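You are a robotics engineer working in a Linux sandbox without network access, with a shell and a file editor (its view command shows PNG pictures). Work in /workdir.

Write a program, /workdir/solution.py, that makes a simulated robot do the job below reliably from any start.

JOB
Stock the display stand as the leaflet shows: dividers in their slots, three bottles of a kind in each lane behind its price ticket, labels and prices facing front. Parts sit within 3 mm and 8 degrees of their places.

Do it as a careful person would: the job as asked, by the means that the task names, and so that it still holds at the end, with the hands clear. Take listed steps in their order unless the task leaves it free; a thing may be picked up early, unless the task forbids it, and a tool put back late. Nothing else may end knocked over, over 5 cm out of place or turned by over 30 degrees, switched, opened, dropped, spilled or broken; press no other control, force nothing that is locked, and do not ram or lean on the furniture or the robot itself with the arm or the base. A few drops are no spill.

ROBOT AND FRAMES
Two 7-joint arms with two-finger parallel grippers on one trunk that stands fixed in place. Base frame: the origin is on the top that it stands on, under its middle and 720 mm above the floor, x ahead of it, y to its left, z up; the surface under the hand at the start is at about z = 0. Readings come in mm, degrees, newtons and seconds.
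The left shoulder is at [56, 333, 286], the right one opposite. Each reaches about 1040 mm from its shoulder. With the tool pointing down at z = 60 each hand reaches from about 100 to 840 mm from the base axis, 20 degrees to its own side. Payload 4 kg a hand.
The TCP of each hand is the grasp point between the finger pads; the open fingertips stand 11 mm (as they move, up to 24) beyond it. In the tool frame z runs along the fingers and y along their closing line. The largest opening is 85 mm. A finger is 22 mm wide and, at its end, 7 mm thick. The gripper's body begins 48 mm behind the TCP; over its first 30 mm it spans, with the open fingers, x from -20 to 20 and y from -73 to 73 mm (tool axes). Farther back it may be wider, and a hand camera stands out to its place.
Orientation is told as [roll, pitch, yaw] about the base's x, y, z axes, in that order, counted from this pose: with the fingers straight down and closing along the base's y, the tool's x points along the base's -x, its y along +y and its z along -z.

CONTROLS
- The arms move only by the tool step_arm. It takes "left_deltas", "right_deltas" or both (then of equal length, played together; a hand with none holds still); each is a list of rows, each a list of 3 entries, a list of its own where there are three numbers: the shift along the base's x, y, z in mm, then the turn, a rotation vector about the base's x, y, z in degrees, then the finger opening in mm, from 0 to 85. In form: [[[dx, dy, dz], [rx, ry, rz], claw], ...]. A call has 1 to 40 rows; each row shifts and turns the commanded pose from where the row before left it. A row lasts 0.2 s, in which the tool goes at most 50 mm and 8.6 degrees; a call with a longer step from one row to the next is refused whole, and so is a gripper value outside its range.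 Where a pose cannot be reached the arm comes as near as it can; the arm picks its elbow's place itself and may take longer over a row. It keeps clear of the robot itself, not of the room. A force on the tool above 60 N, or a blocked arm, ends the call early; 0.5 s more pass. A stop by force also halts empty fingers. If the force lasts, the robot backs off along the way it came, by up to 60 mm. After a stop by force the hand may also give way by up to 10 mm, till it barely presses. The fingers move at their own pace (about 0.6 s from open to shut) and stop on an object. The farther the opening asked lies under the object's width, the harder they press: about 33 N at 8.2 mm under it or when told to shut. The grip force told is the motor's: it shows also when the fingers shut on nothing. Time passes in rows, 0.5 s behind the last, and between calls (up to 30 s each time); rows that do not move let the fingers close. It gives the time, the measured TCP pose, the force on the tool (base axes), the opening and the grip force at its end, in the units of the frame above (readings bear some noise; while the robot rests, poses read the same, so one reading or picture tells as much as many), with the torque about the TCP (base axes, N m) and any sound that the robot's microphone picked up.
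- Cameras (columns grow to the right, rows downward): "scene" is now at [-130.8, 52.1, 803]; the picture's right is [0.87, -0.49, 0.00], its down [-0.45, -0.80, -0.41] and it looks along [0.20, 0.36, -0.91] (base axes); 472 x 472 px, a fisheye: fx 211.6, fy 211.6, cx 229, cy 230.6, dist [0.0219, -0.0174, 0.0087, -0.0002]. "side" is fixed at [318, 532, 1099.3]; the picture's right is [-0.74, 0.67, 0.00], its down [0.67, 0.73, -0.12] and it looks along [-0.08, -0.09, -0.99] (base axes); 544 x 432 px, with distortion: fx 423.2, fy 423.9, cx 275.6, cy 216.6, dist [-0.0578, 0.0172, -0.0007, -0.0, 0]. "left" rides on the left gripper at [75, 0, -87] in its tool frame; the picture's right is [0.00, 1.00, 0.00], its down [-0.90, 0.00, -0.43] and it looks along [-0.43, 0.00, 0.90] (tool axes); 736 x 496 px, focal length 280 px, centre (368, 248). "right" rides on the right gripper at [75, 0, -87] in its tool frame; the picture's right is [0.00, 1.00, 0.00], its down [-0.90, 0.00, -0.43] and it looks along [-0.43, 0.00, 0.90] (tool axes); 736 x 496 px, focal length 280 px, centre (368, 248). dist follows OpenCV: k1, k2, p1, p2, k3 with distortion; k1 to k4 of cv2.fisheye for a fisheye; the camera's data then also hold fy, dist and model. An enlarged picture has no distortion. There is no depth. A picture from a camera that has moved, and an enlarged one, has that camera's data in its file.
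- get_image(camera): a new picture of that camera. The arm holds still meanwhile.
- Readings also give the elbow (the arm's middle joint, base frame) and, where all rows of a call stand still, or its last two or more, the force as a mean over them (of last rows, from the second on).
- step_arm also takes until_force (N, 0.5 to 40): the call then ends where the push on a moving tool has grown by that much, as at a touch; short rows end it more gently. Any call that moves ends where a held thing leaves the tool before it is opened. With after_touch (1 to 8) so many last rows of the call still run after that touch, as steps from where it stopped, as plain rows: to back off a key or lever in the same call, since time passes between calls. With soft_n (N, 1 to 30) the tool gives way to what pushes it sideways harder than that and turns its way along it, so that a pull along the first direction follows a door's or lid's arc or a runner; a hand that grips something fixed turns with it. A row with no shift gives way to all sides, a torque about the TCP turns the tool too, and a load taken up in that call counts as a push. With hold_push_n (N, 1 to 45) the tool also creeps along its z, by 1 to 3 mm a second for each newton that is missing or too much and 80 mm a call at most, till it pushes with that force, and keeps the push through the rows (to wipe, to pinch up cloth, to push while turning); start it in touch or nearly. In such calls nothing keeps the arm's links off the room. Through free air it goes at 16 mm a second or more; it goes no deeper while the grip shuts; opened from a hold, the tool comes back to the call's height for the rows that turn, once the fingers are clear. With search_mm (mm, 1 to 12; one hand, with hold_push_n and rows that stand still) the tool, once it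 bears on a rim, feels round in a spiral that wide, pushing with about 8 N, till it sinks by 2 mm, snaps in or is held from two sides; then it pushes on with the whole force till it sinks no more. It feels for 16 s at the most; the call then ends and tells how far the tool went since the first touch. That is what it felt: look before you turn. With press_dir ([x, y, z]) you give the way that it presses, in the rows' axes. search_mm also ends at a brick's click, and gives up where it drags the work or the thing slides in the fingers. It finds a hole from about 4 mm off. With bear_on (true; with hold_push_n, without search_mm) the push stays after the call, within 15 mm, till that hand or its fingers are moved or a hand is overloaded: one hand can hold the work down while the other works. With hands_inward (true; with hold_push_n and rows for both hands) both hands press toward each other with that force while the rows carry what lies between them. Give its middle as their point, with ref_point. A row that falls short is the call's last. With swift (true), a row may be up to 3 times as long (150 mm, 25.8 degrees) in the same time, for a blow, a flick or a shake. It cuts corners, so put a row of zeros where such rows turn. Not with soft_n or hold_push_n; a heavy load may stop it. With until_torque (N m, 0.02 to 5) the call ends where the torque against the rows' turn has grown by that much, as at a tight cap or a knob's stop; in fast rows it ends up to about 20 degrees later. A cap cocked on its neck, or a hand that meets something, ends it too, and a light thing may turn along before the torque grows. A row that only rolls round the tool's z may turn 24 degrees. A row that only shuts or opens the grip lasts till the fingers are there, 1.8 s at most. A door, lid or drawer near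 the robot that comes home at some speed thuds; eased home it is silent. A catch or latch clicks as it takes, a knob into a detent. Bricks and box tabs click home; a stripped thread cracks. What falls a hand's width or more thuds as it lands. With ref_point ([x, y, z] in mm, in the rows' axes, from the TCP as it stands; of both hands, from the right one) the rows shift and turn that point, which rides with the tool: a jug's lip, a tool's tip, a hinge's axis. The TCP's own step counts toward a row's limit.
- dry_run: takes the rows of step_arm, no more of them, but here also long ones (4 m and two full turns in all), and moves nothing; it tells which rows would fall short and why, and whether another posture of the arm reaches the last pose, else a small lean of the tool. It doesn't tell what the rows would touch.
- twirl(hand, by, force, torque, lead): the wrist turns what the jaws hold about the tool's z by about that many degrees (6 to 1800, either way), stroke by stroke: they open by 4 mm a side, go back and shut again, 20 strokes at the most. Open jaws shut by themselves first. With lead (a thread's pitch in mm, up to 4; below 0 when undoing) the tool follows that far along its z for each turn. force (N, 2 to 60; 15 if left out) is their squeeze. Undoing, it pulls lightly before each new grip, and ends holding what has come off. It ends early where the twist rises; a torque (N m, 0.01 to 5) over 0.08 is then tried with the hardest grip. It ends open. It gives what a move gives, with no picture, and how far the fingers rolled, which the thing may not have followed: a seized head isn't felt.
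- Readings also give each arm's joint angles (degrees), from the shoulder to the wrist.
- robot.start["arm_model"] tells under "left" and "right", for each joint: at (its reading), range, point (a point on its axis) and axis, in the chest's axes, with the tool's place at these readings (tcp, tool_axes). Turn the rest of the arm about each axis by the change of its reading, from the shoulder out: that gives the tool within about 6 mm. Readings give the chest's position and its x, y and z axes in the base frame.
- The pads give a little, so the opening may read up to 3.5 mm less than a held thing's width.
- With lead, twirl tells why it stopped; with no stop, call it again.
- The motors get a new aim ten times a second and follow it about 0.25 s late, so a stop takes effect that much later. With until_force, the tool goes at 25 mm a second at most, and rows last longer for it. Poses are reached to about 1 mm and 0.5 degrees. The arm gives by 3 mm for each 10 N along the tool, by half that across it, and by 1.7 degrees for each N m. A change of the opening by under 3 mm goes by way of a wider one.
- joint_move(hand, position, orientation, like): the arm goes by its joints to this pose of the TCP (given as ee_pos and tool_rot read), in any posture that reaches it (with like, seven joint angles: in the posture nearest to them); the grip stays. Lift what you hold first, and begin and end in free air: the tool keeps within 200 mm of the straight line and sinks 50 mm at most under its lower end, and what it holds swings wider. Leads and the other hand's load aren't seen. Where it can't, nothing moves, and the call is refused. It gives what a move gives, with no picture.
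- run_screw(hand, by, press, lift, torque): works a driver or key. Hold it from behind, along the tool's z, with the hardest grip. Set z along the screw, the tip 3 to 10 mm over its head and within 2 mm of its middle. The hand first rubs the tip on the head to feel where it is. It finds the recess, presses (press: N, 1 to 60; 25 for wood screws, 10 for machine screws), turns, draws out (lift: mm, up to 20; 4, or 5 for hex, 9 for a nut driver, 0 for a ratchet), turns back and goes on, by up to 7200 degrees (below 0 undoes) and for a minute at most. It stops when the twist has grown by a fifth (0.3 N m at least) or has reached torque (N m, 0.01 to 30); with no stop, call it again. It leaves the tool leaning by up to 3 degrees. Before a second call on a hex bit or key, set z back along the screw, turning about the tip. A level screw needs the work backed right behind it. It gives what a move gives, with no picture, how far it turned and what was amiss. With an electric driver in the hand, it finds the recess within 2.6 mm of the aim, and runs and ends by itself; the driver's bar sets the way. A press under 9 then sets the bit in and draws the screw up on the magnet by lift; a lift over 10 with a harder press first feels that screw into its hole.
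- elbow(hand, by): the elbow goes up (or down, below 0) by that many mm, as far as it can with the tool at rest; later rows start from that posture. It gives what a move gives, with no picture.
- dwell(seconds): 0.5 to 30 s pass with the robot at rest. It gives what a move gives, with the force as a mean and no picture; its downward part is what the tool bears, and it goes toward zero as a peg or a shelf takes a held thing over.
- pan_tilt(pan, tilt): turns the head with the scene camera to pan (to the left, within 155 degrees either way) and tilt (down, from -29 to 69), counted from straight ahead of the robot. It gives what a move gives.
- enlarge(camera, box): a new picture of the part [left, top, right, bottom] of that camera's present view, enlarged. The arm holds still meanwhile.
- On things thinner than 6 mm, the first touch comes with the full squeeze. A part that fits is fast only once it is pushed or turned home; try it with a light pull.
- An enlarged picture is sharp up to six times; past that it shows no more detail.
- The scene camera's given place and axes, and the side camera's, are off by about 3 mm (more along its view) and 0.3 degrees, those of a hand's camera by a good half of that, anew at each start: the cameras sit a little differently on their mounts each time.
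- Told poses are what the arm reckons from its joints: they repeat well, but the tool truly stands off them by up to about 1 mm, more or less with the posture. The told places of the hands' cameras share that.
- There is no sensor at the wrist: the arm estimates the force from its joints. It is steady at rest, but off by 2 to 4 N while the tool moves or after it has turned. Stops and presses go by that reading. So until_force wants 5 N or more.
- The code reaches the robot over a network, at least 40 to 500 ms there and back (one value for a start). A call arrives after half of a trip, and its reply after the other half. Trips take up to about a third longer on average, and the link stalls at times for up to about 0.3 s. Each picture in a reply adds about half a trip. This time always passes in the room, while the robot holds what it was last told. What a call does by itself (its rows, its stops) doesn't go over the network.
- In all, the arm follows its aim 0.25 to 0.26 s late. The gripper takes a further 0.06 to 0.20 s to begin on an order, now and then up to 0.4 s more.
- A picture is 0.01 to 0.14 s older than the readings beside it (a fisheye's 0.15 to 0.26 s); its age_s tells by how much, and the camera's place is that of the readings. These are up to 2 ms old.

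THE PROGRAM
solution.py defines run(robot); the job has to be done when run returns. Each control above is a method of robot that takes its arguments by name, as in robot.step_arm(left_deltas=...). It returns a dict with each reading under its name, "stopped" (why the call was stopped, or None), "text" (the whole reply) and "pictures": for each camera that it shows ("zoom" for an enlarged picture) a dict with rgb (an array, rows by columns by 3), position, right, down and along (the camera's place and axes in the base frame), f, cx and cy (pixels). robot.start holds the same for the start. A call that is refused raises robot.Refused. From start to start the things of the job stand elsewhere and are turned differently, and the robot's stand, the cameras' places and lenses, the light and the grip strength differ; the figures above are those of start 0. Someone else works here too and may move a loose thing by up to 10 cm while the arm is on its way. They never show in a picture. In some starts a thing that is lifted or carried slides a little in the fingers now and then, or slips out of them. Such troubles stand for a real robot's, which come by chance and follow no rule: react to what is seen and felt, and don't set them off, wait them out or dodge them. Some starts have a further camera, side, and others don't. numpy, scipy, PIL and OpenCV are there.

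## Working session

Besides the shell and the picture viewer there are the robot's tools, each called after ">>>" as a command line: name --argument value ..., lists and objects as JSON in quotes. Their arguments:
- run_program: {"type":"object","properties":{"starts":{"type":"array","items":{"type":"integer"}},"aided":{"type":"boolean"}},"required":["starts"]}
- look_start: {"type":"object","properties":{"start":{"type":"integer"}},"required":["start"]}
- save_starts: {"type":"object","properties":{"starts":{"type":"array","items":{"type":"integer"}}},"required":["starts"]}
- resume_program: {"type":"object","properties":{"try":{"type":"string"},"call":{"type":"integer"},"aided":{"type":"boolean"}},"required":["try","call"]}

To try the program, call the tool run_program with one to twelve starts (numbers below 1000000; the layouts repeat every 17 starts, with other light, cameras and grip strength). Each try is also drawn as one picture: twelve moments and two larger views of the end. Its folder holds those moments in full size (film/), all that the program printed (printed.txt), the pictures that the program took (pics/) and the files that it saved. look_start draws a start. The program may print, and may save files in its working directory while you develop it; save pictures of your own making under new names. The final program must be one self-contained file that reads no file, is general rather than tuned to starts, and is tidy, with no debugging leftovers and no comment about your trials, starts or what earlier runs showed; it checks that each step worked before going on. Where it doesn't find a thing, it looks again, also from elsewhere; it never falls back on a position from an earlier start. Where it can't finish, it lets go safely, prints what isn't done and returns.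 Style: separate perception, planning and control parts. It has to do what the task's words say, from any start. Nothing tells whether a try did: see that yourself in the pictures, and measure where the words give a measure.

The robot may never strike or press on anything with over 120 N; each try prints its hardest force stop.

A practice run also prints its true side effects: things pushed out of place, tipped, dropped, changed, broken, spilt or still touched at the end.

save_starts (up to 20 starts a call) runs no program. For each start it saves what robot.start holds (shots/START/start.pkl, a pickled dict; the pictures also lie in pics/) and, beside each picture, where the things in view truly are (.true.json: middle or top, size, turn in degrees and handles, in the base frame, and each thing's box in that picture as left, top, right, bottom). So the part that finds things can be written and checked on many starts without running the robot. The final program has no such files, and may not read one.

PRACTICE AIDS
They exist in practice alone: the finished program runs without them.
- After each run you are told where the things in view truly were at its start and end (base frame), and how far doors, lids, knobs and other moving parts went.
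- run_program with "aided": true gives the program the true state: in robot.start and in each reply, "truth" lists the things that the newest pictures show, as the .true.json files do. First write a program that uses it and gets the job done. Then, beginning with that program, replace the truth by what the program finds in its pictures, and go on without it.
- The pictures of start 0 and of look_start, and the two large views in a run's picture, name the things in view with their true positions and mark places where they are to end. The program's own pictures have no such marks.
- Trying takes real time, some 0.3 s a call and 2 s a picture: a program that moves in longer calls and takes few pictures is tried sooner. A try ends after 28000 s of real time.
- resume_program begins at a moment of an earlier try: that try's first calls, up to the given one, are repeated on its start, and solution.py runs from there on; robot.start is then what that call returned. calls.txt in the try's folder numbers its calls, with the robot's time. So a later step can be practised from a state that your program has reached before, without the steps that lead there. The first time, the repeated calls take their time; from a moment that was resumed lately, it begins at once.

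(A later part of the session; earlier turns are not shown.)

View /workdir/v/a.png

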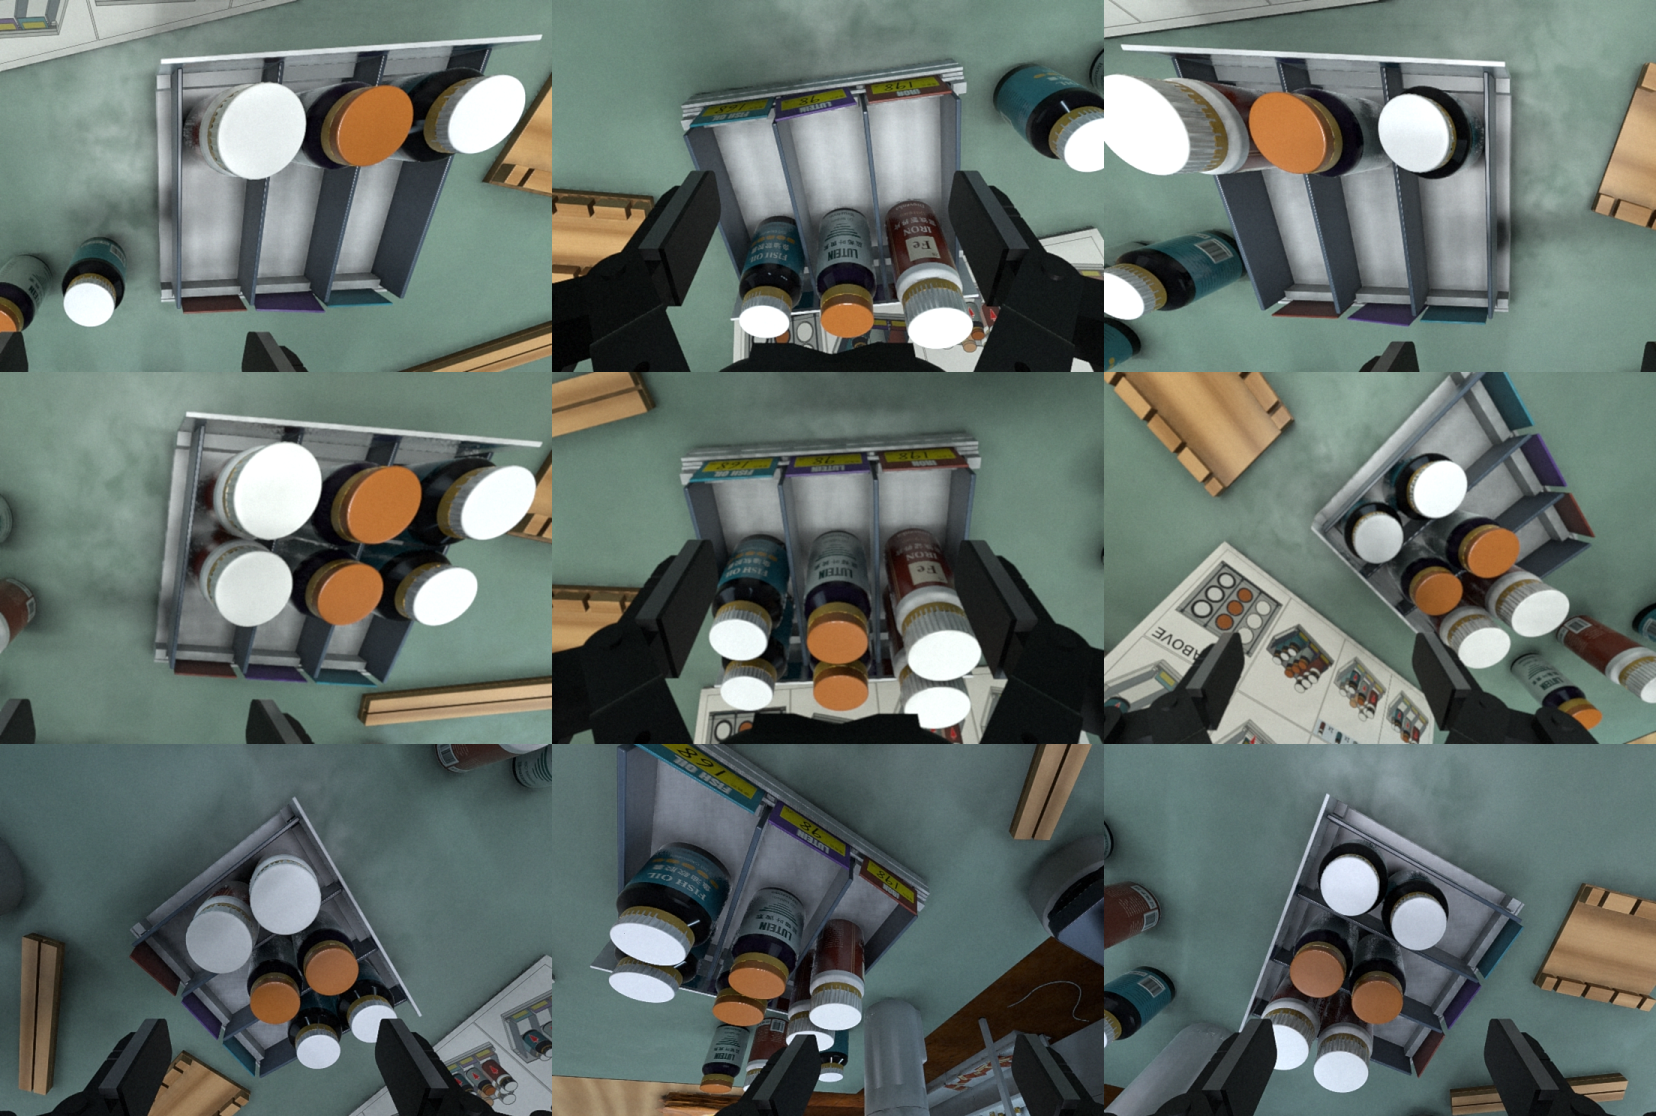

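```bash
cd /workdir && wc -l src/*.py && cat build.sh ed.py && cat src/00_head.py src/10_geometry.py src/12_solids.py src/14_gripper.py
```

```text
    16 src/00_head.py
    79 src/10_geometry.py
   155 src/12_solids.py
    20 src/14_gripper.py
   140 src/16_parts.py
   238 src/20_view.py
    45 src/22_label.py
    96 src/24_spot.py
   386 src/26_scene.py
    96 src/30_kinematics.py
   128 src/32_grasps.py
   177 src/34_planner.py
   120 src/40_control.py
   214 src/42_hands.py
   179 src/50_job.py
  2089 total
#!/bin/bash
cat /workdir/src/*.py "$@" > /workdir/solution.py; python3 -m py_compile /workdir/solution.py
def sub(f,a,b):
    f=glob.glob('/workdir/src/'+f+'*')[0] if f[0].isdigit() else f
    s=open(f).read(); assert a in s,(f,a); open(f,'w').write(s.replace(a,b))
def between(f,a,b,new):
    f=glob.glob('/workdir/src/'+f+'*')[0] if f[0].isdigit() else f
    s=open(f).read(); i=s.index(a); j=s.index(b,i); open(f,'w').write(s[:i]+new+s[j:])
import glob
"""Stocks the supplement display stand: dividers, price tickets, then the bottles row by row.

Lengths are in mm and angles in degrees. Poses are 4 x 4 matrices in the robot's base frame.
The file has five parts: geometry, perception, planning, control and the job itself.
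"""
import collections
import copy
import functools
import itertools
from dataclasses import dataclass, field

import cv2
import numpy as np
from scipy import ndimage, optimize
from scipy.spatial.transform import Rotation

# ======================================================================================
# Geometry: poses and the shapes of the things
# ======================================================================================

X, Y, Z = np.eye(3)
TOOL_DOWN = np.diag([-1.0, 1.0, -1.0, 1.0])


def shift(x=0.0, y=0.0, z=0.0):
    pose = np.eye(4)
    pose[:3, 3] = x, y, z
    return pose


def turn(rotation_vector):
    pose = np.eye(4)
    pose[:3, :3] = cv2.Rodrigues(np.radians(np.asarray(rotation_vector, float)))[0]
    return pose


def upright(x, y, z, yaw):
    return shift(x, y, z) @ turn(Z * yaw)


def inverse(pose):
    return np.linalg.inv(pose)


def moved(pose, points):
    return np.asarray(points, float) @ pose[:3, :3].T + pose[:3, 3]


def moved_by_each(poses, points):
    return points @ poses[:, :3, :3].transpose(0, 2, 1) + poses[:, None, :3, 3]


def raised(pose, height):
    return shift(z=max(0.0, height - pose[2, 3])) @ pose


def turn_between(first, second):
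    """Rotation vector, in base axes, that takes the first pose's axes to the second's."""
    return Rotation.from_matrix(second[:3, :3] @ first[:3, :3].T).as_rotvec(degrees=True)


def gap(first, second):
    return float(np.linalg.norm(first[:3, 3] - second[:3, 3]))


def unit(vectors):
    return vectors / (np.linalg.norm(vectors, axis=-1, keepdims=True) + 1e-12)


def dot(first, second):
    return (first * second).sum(-1)


def heading(vector):
    return np.degrees(np.arctan2(vector[..., 1], vector[..., 0]))


def angle_between(first, second):
    return np.degrees(np.arccos(np.clip(dot(unit(first), unit(second)), -1, 1)))


def angle_about(axis, first, second):
    """Signed angle from the first vector to the second, seen along a unit axis."""
    along = dot(first, second) - dot(first, axis) * dot(second, axis)
    return np.degrees(np.arctan2(dot(np.cross(first, second), axis), along))


def grid(xs, ys, zs):
    return np.stack(np.meshgrid(xs, ys, zs, indexing="ij"), -1).reshape(-1, 3).astype(float)


def wrapped(angle, period=360):
    return (angle + period / 2) % period - period / 2


class Prism:
    """A convex solid: an anticlockwise outline in the xy plane of a pose, drawn out along its z."""

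    def __init__(self, outline, low, high, pose=np.eye(4)):
        self.outline, self.low, self.high, self.pose = np.array(outline, float), low, high, pose
        sides = np.roll(self.outline, -1, axis=0) - self.outline
        normals = unit(np.column_stack([sides[:, 1], -sides[:, 0], np.zeros(len(sides))]))
        self.normals = np.vstack([normals, Z, -Z]) @ pose[:3, :3].T
        self.offsets = np.r_[dot(normals[:, :2], self.outline), high, -low] + self.normals @ pose[:3, 3]
        self.ends = [moved(pose, np.column_stack([self.outline, np.full(len(sides), z)])) for z in (low, high)]
        self.corners = np.vstack(self.ends)
        self.middle = self.corners.mean(0)
        self.radius = np.linalg.norm(self.corners - self.middle, axis=1).max()

    def at(self, pose):
        return Prism(self.outline, self.low, self.high, pose @ self.pose)

    def distance(self, points):
        """A lower bound of the distance to the solid; below 0 inside it."""
        return (points @ self.normals.T - self.offsets).max(-1)

    def hides(self, eye, points, margin=0.0):
        """Whether the solid, grown by a margin, stands between the eye and each point."""
        room = self.offsets + margin - self.normals @ eye
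        rate = (points - eye) @ self.normals.T + 1e-9
        enter = np.where(rate < 0, room / rate, 0).max(-1)
        leave = np.where(rate > 0, room / rate, 1).min(-1)
        return np.maximum(enter, 0) < np.minimum(leave, 1)

    def outline_points(self):
        return np.vstack([self.ends[0] + share * (self.ends[1] - self.ends[0]) for share in np.linspace(0, 1, 12)])

    def edge_points(self, spacing):
        """Points along all edges, and the edges' directions there."""
        lines = list(zip(*self.ends))
        for end in self.ends:
            lines += zip(end, np.roll(end, -1, axis=0))
        return points_along(lines, spacing)


def points_along(lines, spacing):
    points, directions = [], []
    for start, stop in np.asarray(lines, float):
        count = int(np.linalg.norm(stop - start) / spacing + 1.37)
        points.append(start + np.outer((np.arange(count) + 0.5) / count, stop - start))
        directions.append(np.tile(unit(stop - start), (count, 1)))
    return np.vstack(points), np.vstack(directions)


def block(xs, ys, zs):
    return Prism([(xs[0], ys[0]), (xs[1], ys[0]), (xs[1], ys[1]), (xs[0], ys[1])], *zs)


def cylinder(radius, low, high):
    angles = np.linspace(0, 2 * np.pi, 20, endpoint=False)
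    return Prism(radius * np.column_stack([np.cos(angles), np.sin(angles)]), low, high)


def along_x(outline_yz, xs):
    return Prism(outline_yz, *xs, turn(unit(X + Y + Z) * 120))


def along_y(outline_xz, ys):
    return Prism(outline_xz, -ys[1], -ys[0], turn(X * 90))


def bevelled(start, stop, low, high, bevel, at_start=True, at_stop=True):
    """The outline of a rectangle whose upper corners are cut off by a bevel (width, depth)."""
    width, depth = bevel
    last = [(stop, high - depth), (stop - width, high)] if at_stop else [(stop, high)]
    first = [(start + width, high), (start, high - depth)] if at_start else [(start, high)]
    return [(start, low), (stop, low)] + last + first


def hidden(solids, eye, points, margin=0.0):
    """Whether any of the solids stands between the eye and each point."""
    result, rays = np.zeros(len(points), bool), unit(points - eye)
    for solid in solids:
        towards = solid.middle - eye
        near = towards @ towards - (rays @ towards) ** 2 < (solid.radius + 3) ** 2
        if near.any():
            result[near] |= solid.hides(eye, points[near], margin)
    return result


class Shape:
    """A rigid thing made of prisms, with the edges that a camera can see of it."""

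    def __init__(self, solids, spacing=3.0, lowest_edge=-np.inf):
        self.solids = solids
        self.corners = np.vstack([solid.corners for solid in solids])
        edges = []
        for solid in solids:
            points, directions = solid.edge_points(spacing)
            free = points[:, 2] > lowest_edge
            for other in solids:
                free &= (other is solid) | (other.distance(points) > 0.2)
            edges.append(np.hstack([points, directions])[free])
        self._edges = np.vstack(edges)

    def edges(self, eye):
        """Rows of point and direction for the edges in sight of an eye, all in the thing's frame."""
        return self._edges[~hidden(self.solids, eye, self._edges[:, :3], -0.03)]

    def at(self, pose):
        return [solid.at(pose) for solid in self.solids]

    def skin(self):
        """Points all over the thing."""
        return np.vstack([self.corners] + [solid.edge_points(15)[0] for solid in self.solids])

    def core(self):
        """Points well inside the thing."""
        return self.corners.min(0) + np.ptp(self.corners, axis=0) * grid(np.linspace(0.2, 0.8, 9), (0.2, 0.8), (0.2, 0.5, 0.8))


class BottleShape(Shape):
    """A round bottle: its edges are rings, and outlines that depend on where the eye is."""

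    def __init__(self, radius, label, shoulder, cap_radius, cap):
        self.radius, self.label, self.cap_radius, self.cap, self.height = radius, label, cap_radius, cap, cap[1]
        super().__init__([cylinder(radius, 0, shoulder), cylinder(cap_radius, shoulder, self.height)], spacing=200)
        angles = np.linspace(0, 2 * np.pi, 90, endpoint=False)
        outward = np.column_stack([np.cos(angles), np.sin(angles), 0 * angles])
        rings = [(cap_radius, self.height), (radius, label[0]), (radius, label[1])]
        self._edges = np.vstack([np.hstack([r * outward + z * Z, np.cross(Z, outward)]) for r, z in rings])

    def edges(self, eye):
        edges, lines = [super().edges(eye)], []
        for radius, heights in ((self.radius, self.label), (self.cap_radius, self.cap)):
            if np.hypot(*eye[:2]) > radius + 3:
                aside = np.degrees(np.arccos(radius / np.hypot(*eye[:2])))
                ends = [(radius, 0, z) for z in heights]
                lines += [moved(turn(Z * (heading(eye) + angle)), ends) for angle in (-aside, aside)]
        if lines:
            edges.append(np.hstack(points_along(lines, 1.5)))
        return np.vstack(edges)


class PlateShape(Shape):
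    """A thin plate standing in its xz plane. Its edges are rounded, so only its outline is sharp."""

    def __init__(self, length, thickness, height, rounding):
        self.length, self.thickness, self.height = length, thickness, height
        outline = bevelled(-thickness / 2, thickness / 2, 0, height, (rounding, rounding))
        super().__init__([along_x(outline, (-length / 2, length / 2))], spacing=1.0)

    def edges(self, eye):
        edges = super().edges(eye)
        return edges[self.solids[0].distance(edges[:, :3] + 0.2 * unit(edges[:, :3] - eye)) > 0]


CAMERA = np.array([75.0, 0.0, -87.0])
WIDE_OPEN = 85.0


def fingertip(opening):
    """How far the fingertips stand beyond the TCP: the fingers swing forward as they shut."""
    return np.sqrt(57.5**2 - (opening / 2 - 5.7) ** 2) - 33.1


def gripper_solids(opening):
    """The palm, finger links and fingers in the tool frame."""
    half, tip = opening / 2, fingertip(opening)
    knuckle = -63.5 - 24 * opening / 85
    finger = [(half, tip), (half, tip - 38), (half + 16, tip - 38), (half + 13, tip - 14), (half + 7.5, tip)]
    links = np.float32([(half + 3, tip - 38), (half + 16, tip - 38), (half + 31, tip - 48), (half + 2, tip - 48),
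                        (8, -75), (62 + opening / 14, knuckle + 3), (62 + opening / 14, knuckle - 6), (30, -92)])
    side = [along_x(finger, (-11, 11)), along_x(cv2.convexHull(links)[:, 0], (-18, 18))]
    return [block((-31, 31), (-42, 42), (-92, -64))] + side + [solid.at(turn(Z * 180)) for solid in side]
```

```bash
cd /workdir && cat src/16_parts.py src/20_view.py src/22_label.py
```

```text
# The stand's frame: x to the right and y to the back as a customer sees it, z up from the table.
# A part's frame has its origin under its middle, and the stand's axes once it is in its place.
STAND_FLOOR = 14.0
STAND_MIDDLE = 3.5
SLOTS = (-102.0, -34.0, 34.0, 102.0)
LANES = (-68.0, 0.0, 68.0)
CHANNEL = -95.95
HOLDER_FLOOR = 8.0


def stand_shape():
    def between(centres, half_gap, top):
        xs = [-116] + [x + side * half_gap for x in centres for side in (-1, 1)] + [116]
        return [bevelled(a, b, STAND_FLOOR, top, (1.5, 1.5), a > -116, b < 116) for a, b in zip(xs[::2], xs[1::2])]

    across = (-116, 116)
    solids = [block(across, (-101.5, 101.5), (0, STAND_FLOOR)), block(across, (98.7, 101.5), (STAND_FLOOR, 74)),
              along_x(bevelled(-101.5, -97.5, STAND_FLOOR, 23.2, (1.5, 1.5), at_start=False), across),
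              along_x(bevelled(-94.4, -91.7, STAND_FLOOR, 23.2, (1.25, 1.5), at_stop=False), across)]
    solids += [along_y(outline, ys) for outline in between(SLOTS, 2.4, 32.2) for ys in ((-91.7, -82.8), (89.4, 98.7))]
    solids += [along_y(outline, (-97.5, -94.4)) for outline in between(LANES, 30.75, 23.2)]
    return Shape(solids, spacing=2.0, lowest_edge=0.5)


STAND = stand_shape()


DIVIDER = PlateShape(189.0, 4.0, 44.0, 0.6)
TICKET = PlateShape(60.0, 2.2, 42.0, 0.3)


# A paint is a list of the colours that a surface shows in light and in shade, as shares of white.
WHITE = ((1.0, 1.0, 1.0), (1.25, 1.25, 1.25))
ORANGE = ((0.85, 0.53, 0.28), (0.98, 0.74, 0.58), (0.5, 0.35, 0.17))
SLATE = ((0.12, 0.13, 0.13), (0.2, 0.22, 0.24), (0.33, 0.37, 0.43))
YELLOW = ((0.5, 0.5, 0.12), (1.0, 0.98, 0.25))
RED = ((0.3, 0.17, 0.12), (0.58, 0.3, 0.23))
PURPLE = ((0.23, 0.16, 0.26), (0.45, 0.3, 0.58))
TEAL = ((0.17, 0.26, 0.25), (0.17, 0.35, 0.36), (0.2, 0.55, 0.58))
WOOD = ((0.63, 0.5, 0.37), (0.42, 0.32, 0.23))
SILVER = ((0.4, 0.45, 0.44), (0.8, 0.82, 0.82))


@dataclass(eq=False)
class Product:
    """A kind of bottle. The print on its label is a list of patches: from and to in degrees round
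    the bottle from its front, from and to in height, and how much lighter than the label's ground."""
    name: str
    bottle: BottleShape
    pitch: float
    ticket_paint: tuple
    cap_paint: tuple
    label_paint: tuple
    print: list


IRON = Product("iron", BottleShape(26.0, (3.2, 77.0), 83, 23.0, (90, 113.0)), 53.7, RED, WHITE, RED, [
    (-27.5, 27.5, 49.5, 71.8, 1), (-16, 16, 54, 64, 0.7), (-27, 27, 37.3, 44.5, 0.55), (-45, 45, 26, 33.3, 0.5),
    (-27.5, 27.5, 18, 22, 0.25), (-32, 32, 6.8, 11.7, 0.45), (-63.5, -56, 0, 80, 0.4), (56, 63.5, 0, 80, 0.4),
    (-176, -69, 18, 46.5, 0.08), (84, 176, 7, 46.5, 0.08), (-177, -117.5, 6.5, 16.5, 1), (-174, -121, 9.5, 13.7, 0.7),
    (133.5, 178.5, 6.5, 27.5, 1), (137, 175, 11, 25.8, 0.65)])
LUTEIN = Product("lutein", BottleShape(25.5, (5.6, 68.1), 74, 20.6, (84, 101.0)), 52.7, PURPLE, ORANGE, SILVER, [
    (-29, 30, 53.3, 63, -0.75), (-42, 42, 43.3, 49.5, -0.35), (-39, 40, 36.4, 38.7, -0.8), (-32, 33, 33.2, 35.2, -0.8),
    (-25, 26, 30, 31.7, -0.8), (-18, 19, 26.8, 28.3, -0.8), (-11, 12, 23.7, 25, -0.8), (-24, 24, 16, 19.8, -0.2),
    (-27, 28, 8.8, 13, -0.45), (-176, -138, 30.5, 58.5, -0.13), (-133, -74, 31, 58.5, -0.15), (85, 127, 21, 58.5, -0.13),
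    (134, 176, 42, 58.5, -0.13), (-177, -118, 20.5, 28.5, 0.2), (-174, -120, 22.7, 26.6, -0.35),
    (133.5, 178.5, 20.5, 40.3, 0.25), (137, 175, 25, 38.7, -0.45)])
FISH_OIL = Product("fish oil", BottleShape(27.3, (9.1, 58.7), 66, 19.7, (80, 94.0)), 56.6, TEAL, WHITE, TEAL, [
    (-39, 39, 47, 53, 0.45), (-40, 40, 35.5, 42, 0.5), (-25, 28, 20.3, 24, 0.25),
    *[(middle - 8.5, middle + 8.5, 26.7, 31.3, 0.7) for middle in (-41, -20.5, 0, 20.5, 41)],
    (-176, -72, 22, 53.5, -0.06), (85, 176, 16, 53.5, -0.06), (-25, 26, 12, 16, -0.1),
    (-176.5, -118, 14, 20.5, 1), (-174, -120, 15.3, 19.3, 0.65), (133.5, 178.5, 14, 34.7, 1), (137, 175, 18.6, 33, 0.45)])
PRODUCTS = (IRON, LUTEIN, FISH_OIL)


@dataclass(eq=False)
class Part:
    """A divider, ticket or bottle, or the place of one."""
    shape: Shape
    product: Product
    pose: np.ndarray

    @property
    def is_bottle(self):
        return isinstance(self.shape, BottleShape)

    @property
    def name(self):
        return f"{self.product.name} {'bottle' if self.is_bottle else 'ticket'}" if self.product else "divider"

    @property
    def middle(self):
        return moved(self.pose, Z * self.shape.height / 2)

    @property
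    def solids(self):
        return self.shape.at(self.pose)

    @property
    def tilt(self):
        return angle_between(self.pose[:3, 2], Z)

    @property
    def stands(self):
        return self.tilt < 2.5

    @property
    def twins(self):
        """The upright poses in which the part looks the same."""
        return [self.pose, self.pose @ turn(Z * 180)] if self.shape is DIVIDER else [self.pose]

    def at(self, pose):
        return Part(self.shape, self.product, pose)

    def flipped(self, axis):
        """The part's pose after half a turn about one of its axes through its middle."""
        return self.pose @ shift(z=self.shape.height / 2) @ turn(axis * 180) @ shift(z=-self.shape.height / 2)

    def is_like(self, other):
        return self.shape is other.shape and self.product is other.product

    def overlaps(self, other):
        points = moved(inverse(other.pose) @ self.pose, self.shape.core)
        return min(solid.distance(points).min() for solid in other.shape.solids) < (0 if other.is_bottle else 5)

    def miss(self, place):
        """How many mm and degrees the part is off a place."""
        angle = min(np.linalg.norm(turn_between(self.pose, pose)) for pose in place.twins)
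        return np.linalg.norm(self.middle - place.middle), angle


def leaflet_places(products):
    """The parts' places in the stand's frame, in the leaflet's order, for the lanes' products."""
    lanes = list(zip(LANES, products))
    return ([Part(DIVIDER, None, upright(x, STAND_MIDDLE, STAND_FLOOR, 90)) for x in SLOTS]
            + [Part(TICKET, product, shift(x, CHANNEL, STAND_FLOOR)) for x, product in lanes]
            + [Part(product.bottle, product, shift(x, STAND_MIDDLE + row * product.pitch, STAND_FLOOR))
               for row in (1, 0, -1) for x, product in lanes])


# ======================================================================================
# Perception: finding the things in pictures and measuring their poses
# ======================================================================================

@dataclass
class Calibration:
    """A hand camera's offset on its mount, in tool axes, and the colour that it gives to white."""
    mount: np.ndarray
    white: np.ndarray


def tones(shares):
    """Lightness, redness and blueness of colours given as shares of white."""
    return np.log(np.maximum(shares, 0) + 0.04) @ np.float32([[1 / 3, 1, 0], [1 / 3, -1, -1], [1 / 3, 0, 1]])


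def likeness(seen, paint):
    """How well tones match a paint, from 0 to 1. Strong and dark colours vary more than pale ones."""
    best = 0
    for tone in tones(np.float32(paint)):
        hue_range = 0.05 + 0.25 * np.hypot(*tone[1:]) + 0.02 * tone[0] ** 2
        miss = (seen - tone) / np.float32([0.22 - 0.1 * tone[0], hue_range, hue_range])
        best = np.maximum(best, np.exp(-0.5 * dot(miss, miss)))
    return best


def shaded(paint):
    """A paint as it may also look in deep shade."""
    return np.vstack([np.multiply(paint, light) for light in (1, 0.6, 0.3) if light > 0.5 or np.max(paint) < 0.5])


class View:
    """A picture from a hand camera, with the camera's pose and the hand that stands in its way."""

    def __init__(self, picture, tool, opening, calibration):
        self.rgb = picture["rgb"].astype(np.float32)
        self.size = np.array(self.rgb.shape[1::-1])
        self.focal, self.centre = picture["f"], np.array([picture["cx"], picture["cy"]]) - 0.5
        self.told = shift(*picture["position"])
        self.told[:3, :3] = np.column_stack([picture["right"], picture["down"], picture["along"]])
        self.tool, self.opening = tool, opening
        self.hand = [solid.at(tool) for solid in gripper_solids(opening)]
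        self.calibrate(calibration)

    def calibrate(self, calibration):
        self.pose = self.tool @ calibration.mount @ inverse(self.tool) @ self.told
        self.eye, self.white = self.pose[:3, 3], np.float32(calibration.white)

    def carried(self, motion):
        """The same picture, as if the whole hand had stood elsewhere by a small motion."""
        view = copy.copy(self)
        view.pose, view.eye = motion @ self.pose, moved(motion, self.eye)
        view.hand = [solid.at(motion) for solid in self.hand]
        return view

    def project(self, points):
        local = (points - self.eye) @ self.pose[:3, :3]
        return self.centre + self.focal * local[..., :2] / np.maximum(local[..., 2:], 1.0)

    def colours_at(self, pixels):
        flat = pixels.reshape(-1, pixels.shape[-2], 2).astype(np.float32)
        colours = cv2.remap(self.rgb, flat, None, cv2.INTER_CUBIC, borderMode=cv2.BORDER_REPLICATE)
        return colours.reshape(*pixels.shape[:-1], 3)

    def colours(self, points):
        return self.colours_at(self.project(points))

    def tones(self, points=None):
        """The tones at some points, or those of the whole picture."""
        return tones((cv2.GaussianBlur(self.rgb, (3, 3), 0.7) if points is None else self.colours(points)) / self.white)

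    def look_up(self, chart, points):
        """What a chart of the picture's size holds at each point; 0 outside of it."""
        pixels = self.project(points.reshape(-1, 3)).astype(np.float32)
        values = [cv2.remap(chart, pixels[None, first:first + 30000], None, cv2.INTER_NEAREST)[0]
                  for first in range(0, len(pixels), 30000)]
        return np.concatenate(values).reshape(points.shape[:-1] + chart.shape[2:])

    def covered(self, solids, border=2):
        """A chart of the pixels on which some solids are seen."""
        chart = np.zeros(self.rgb.shape[:2], np.uint8)
        for solid in solids:
            points = solid.outline_points[(solid.outline_points - self.eye) @ self.pose[:3, 2] > 8]
            if len(points):
                cv2.fillConvexPoly(chart, cv2.convexHull(self.project(points).astype(np.int32)), 1)
        return cv2.dilate(chart, np.ones((2 * border + 1,) * 2)) > 0

    def shows(self, points, others=(), border=3):
        pixels = self.project(points)
        shown = ((pixels > border) & (pixels < self.size - 1 - border)).all(-1)
        shown[shown] = ~hidden([*self.hand, *others], self.eye, points[shown], 1.5)
        return shown


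class EdgeMatch:
    """The edges of a shape at a supposed pose, and the contrast across each of them in one picture."""

    STEP = 0.5

    def __init__(self, view, shape, pose, others, window, most=1500):
        edges = shape.edges(moved(inverse(pose), view.eye))
        edges = edges[view.shows(moved(pose, edges[:, :3]), others)]
        edges = edges[np.linspace(0, len(edges) - 1, min(len(edges), most)).astype(int)]
        self.view, self.points, self.count = view, edges[:, :3], len(edges)
        self.scale = view.focal / np.linalg.norm(moved(pose, self.points) - view.eye, axis=1)
        self.pixels = view.project(moved(pose, self.points))
        tangents = view.project(moved(pose, self.points + 0.1 * edges[:, 3:])) - self.pixels
        self.lengths = np.minimum(np.linalg.norm(tangents, axis=1) / (0.1 * self.scale), 1)
        self.normals = unit(tangents) @ [[0, 1], [-1, 0]]
        self.steps = int(max(window * self.scale.max(initial=0), 2) / self.STEP) + 2
        self.contrast = np.zeros((self.count, 2 * self.steps + 1))
        if self.count:
            offsets = np.arange(-self.steps - 1, self.steps + 2) * self.STEP
            lines = self.pixels[:, None] + offsets[:, None] * self.normals[:, None]
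            colours = np.mean([view.colours_at(lines + k * unit(tangents)[:, None]) for k in range(-2, 3)], axis=0)
            self.contrast = np.linalg.norm(colours[:, 2:] - colours[:, :-2], axis=-1)

    def offsets(self, pose):
        """How many pixels each edge moves across itself when the shape takes another pose."""
        return dot(self.view.project(moved(pose, self.points)) - self.pixels, self.normals)

    def appeal(self, blur):
        """How much like an edge the picture is at each step across each edge, widened by blur mm."""
        excess = np.maximum(self.contrast - 2, 0)
        appeal = self.lengths[:, None] * excess / (excess + 15)
        width = blur * self.scale.mean() / self.STEP
        appeal = ndimage.maximum_filter1d(appeal, 2 * int(width / 2) + 1, axis=1)
        return ndimage.gaussian_filter1d(appeal, width / 2 + 0.01, axis=1)

    def nearest(self, window):
        """The offset of the likeliest picture edge within window mm of each edge, and its weight."""
        before, here, after = self.contrast[:, :-2], self.contrast[:, 1:-1], self.contrast[:, 2:]
        offsets = np.arange(1 - self.steps, self.steps) * self.STEP
        nearness = np.maximum(1 - (offsets / np.maximum(window * self.scale, 1.6)[:, None]) ** 2, 0)
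        merit = ((here >= before) & (here > after)) * np.sqrt(here) * nearness
        best = np.arange(self.count), merit.argmax(1)
        peak = 0.5 * (after - before)[best] / np.maximum((2 * here - before - after)[best], 1e-6)
        weights = (merit[best] > 0) * np.clip((here[best] - 3) / 8, 0, 1) * self.lengths
        return offsets[best[1]] + np.clip(peak, -1, 1) * self.STEP, weights


class EdgeFit:
    """Fits the numbers that place a shape, so that its edges lie on those of some pictures.

    place(numbers) gives the shape's pose for each view; spread is how far each number may be from 0.
    """

    def __init__(self, shape, views, place, spread, others=()):
        self.shape, self.views, self.place, self.others = shape, views, place, others
        self.spread = np.array(spread, float)
        self.numbers = np.zeros(len(spread))
        self.support, self.count = 0.0, 0

    def _match(self, window, most=1500):
        """The matches, and how many pixels their edges move for each unit of each number."""
        matches = [EdgeMatch(view, self.shape, pose, self.others, window, most)
                   for view, pose in zip(self.views, self.place(self.numbers))]
        nudged = [self.place(self.numbers + nudge) for nudge in 0.001 * np.eye(len(self.numbers))]
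        rates = [np.array([match.offsets(poses[i]) for poses in nudged]).T / 0.001 for i, match in enumerate(matches)]
        return matches, rates

    def search(self, window, tries=1500):
        """Tries many numbers at once, and narrows in on those that put the most edges on contrast."""
        matches = [pair for pair in zip(*self._match(window, 400)) if pair[0].count]
        if not matches:
            return self
        random = np.random.default_rng(0)
        millimetres = np.vstack([rates / match.scale[:, None] for match, rates in matches])
        stiffness = millimetres.T @ millimetres / len(millimetres)
        trials = random.normal(size=(tries, len(self.spread))) * self.spread
        for blur in np.geomspace(window / 8, 0.12, 7):
            scores = -0.002 * (((self.numbers + trials) / self.spread) ** 2).sum(1) * len(millimetres)
            for match, rates in matches:
                steps = np.clip(np.rint(trials @ rates.T / match.STEP).astype(int) + match.steps, 0, 2 * match.steps)
                scores += match.appeal(blur)[np.arange(match.count), steps].sum(1)
            best = trials[np.argsort(-scores)[:30]]
            scatter = np.linalg.inv(stiffness / (0.7 * blur) ** 2 + np.diag(4 / self.spread**2))
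            trials = np.vstack([best, best.repeat(20, 0) + random.multivariate_normal(0 * self.spread, scatter, 600)])
        self.numbers = self.numbers + best[0]
        return self

    def refine(self, windows=(1.0, 0.6, 0.5)):
        """Least squares on the nearest edges. Afterwards support is the share of edges that were met."""
        for window in windows:
            matches, rates = self._match(window)
            rates = np.vstack(rates)
            misses, weights = np.hstack([match.nearest(window) for match in matches])
            slack = np.maximum(0.35 * window * np.hstack([match.scale for match in matches]), 0.6)
            step = np.zeros(len(self.numbers))
            for _ in range(4):
                trust = 0.5 * weights / (1 + ((misses - rates @ step) / slack) ** 2) ** 2
                certainty = rates.T @ (rates * trust[:, None]) + np.diag(self.spread**-2)
                step = np.linalg.solve(certainty, rates.T @ (trust * misses) - self.numbers / self.spread**2)
            self.numbers = self.numbers + step
        self.count = sum(match.lengths.sum() for match in matches)
        self.support = weights[abs(misses - rates @ step) < 1.5 * slack].sum() / max(self.count, 10)
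        self.doubt = np.sqrt(np.diag(np.linalg.inv(certainty)))
        return self

    @property
    def pose(self):
        return self.place(self.numbers)[0]


def nudge(numbers):
    return shift(*numbers[:3]) @ turn(numbers[3:])


def fit_pose(shape, views, guess, spread, window, others=()):
    """Fits a pose near a guess; spread holds three shifts and three turns in the thing's own axes."""
    def place(numbers):
        return [guess @ nudge(numbers)] * len(views)
    return EdgeFit(shape, views, place, spread, others).search(window).refine()


def find_mount(views, stand):
    """The camera's offset on its mount, from views of the stand with the hand turned differently.

    Returns the offset in tool axes and the disagreement, in mm, that is left between the views.
    """
    seen = [fit_pose(STAND, [view], stand, (3.5, 3.5, 3.5, 0.25, 0.25, 0.6), 12).pose for view in views]
    seen = [fit_pose(STAND, [view], pose, (1, 1, 1, 0.2, 0.2, 0.2), 4).pose for view, pose in zip(views, seen)]
    in_camera = [view.told @ inverse(view.pose) @ pose for view, pose in zip(views, seen)]
    marks = np.array([(x, y, 30) for x in (-116, 116) for y in (-100, 100)])
    spread = np.array([2.5, 2.5, 4, 0.2, 0.2, 0.2, 10, 10, 0.2, 0.1, 0.1, 5])

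    def mount(numbers):
        return shift(*CAMERA) @ nudge(numbers[:6]) @ shift(*-CAMERA)

    def errors(numbers):
        expected = moved(stand @ nudge(numbers[6:]), marks)
        return np.ravel([moved(view.tool @ mount(numbers) @ inverse(view.tool) @ pose, marks) - expected
                         for view, pose in zip(views, in_camera)])

    numbers = optimize.least_squares(lambda n: np.r_[errors(n) / 0.3, n / spread], np.zeros(12)).x
    return mount(numbers), abs(errors(numbers)).max()


def label_print(product, angles, heights):
    """The label's print, unrolled, with a row for each height and a column for each angle."""
    def share(values, start, stop):
        return np.clip(np.minimum(values - start, stop - values) / (values[1] - values[0]) + 0.5, 0, 1)

    picture = np.zeros((len(heights), len(angles)))
    for left, right, low, high, lightness in product.print:
        picture += np.outer(share(heights, low, high), share(angles, left, right)) * (lightness - picture)
    return picture


def read_label(bottle, views, others=(), within=180):
    """How far the label is turned from the front of the bottle's pose, and how clear that is (0 to 1)."""
    angles = np.arange(-180.0, 180, 2)
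    heights = np.arange(bottle.shape.label[0] + 4, bottle.shape.label[1] - 4, 1.5)
    around, up = np.meshgrid(np.radians(angles), heights)
    outward = np.stack([np.sin(around), -np.cos(around), 0 * up], -1)
    points = moved(bottle.pose, bottle.shape.radius * outward + up[..., None] * Z)
    printed, evidence = label_print(bottle.product, angles, heights), np.zeros(len(angles))
    for view in views:
        sight = moved(inverse(bottle.pose), view.eye) - moved(inverse(bottle.pose), points)
        seen = dot(outward, unit(sight * [1, 1, 0])) > 0.35
        seen[seen] = view.shows(points[seen], others)
        if seen.sum() < 300:
            continue
        scale = view.focal / np.linalg.norm(sight[seen], axis=1).mean()
        facing = dot(outward, unit(sight))[seen]
        blurred = ndimage.gaussian_filter(printed, (0.55 / (scale * facing.mean()), 0.9 / scale + 0.5), mode=("nearest", "wrap"))
        rows, columns = np.nonzero(seen)
        turned = blurred[rows[:, None], (columns[:, None] - (angles // 2).astype(int)) % len(angles)]
        lightness = np.log(ndimage.gaussian_filter(view.colours(points) @ [0.45, 0.4, 0.15], 0.6)[seen].clip(0) + 25)
        shading = np.column_stack([wave(k * around[seen]) for k in (1, 2) for wave in (np.sin, np.cos)]
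                                  + [(up[seen] / 50) ** k for k in range(3)])
        basis = np.linalg.qr(shading * facing[:, None])[0]
        signals = np.column_stack([lightness, turned]) * facing[:, None]
        signals = unit((signals - basis @ (basis.T @ signals)).T)
        likeness = np.clip(signals[1:] @ signals[0], 0, 0.97)
        evidence -= np.sqrt(min(facing.sum() * scale**2, 1500)) * np.log(1 - likeness**2)
    best = np.argmax(evidence * (abs(angles) <= within))
    before, here, after = evidence[[best - 1, best, (best + 1) % len(angles)]]
    rival = evidence[abs(wrapped(angles - angles[best])) > 20].max()
    angle = angles[best] + np.clip((after - before) / max(2 * here - before - after, 1e-9), -1, 1)
    return angle, max(0.0, (here - rival) / (here + 5))
```

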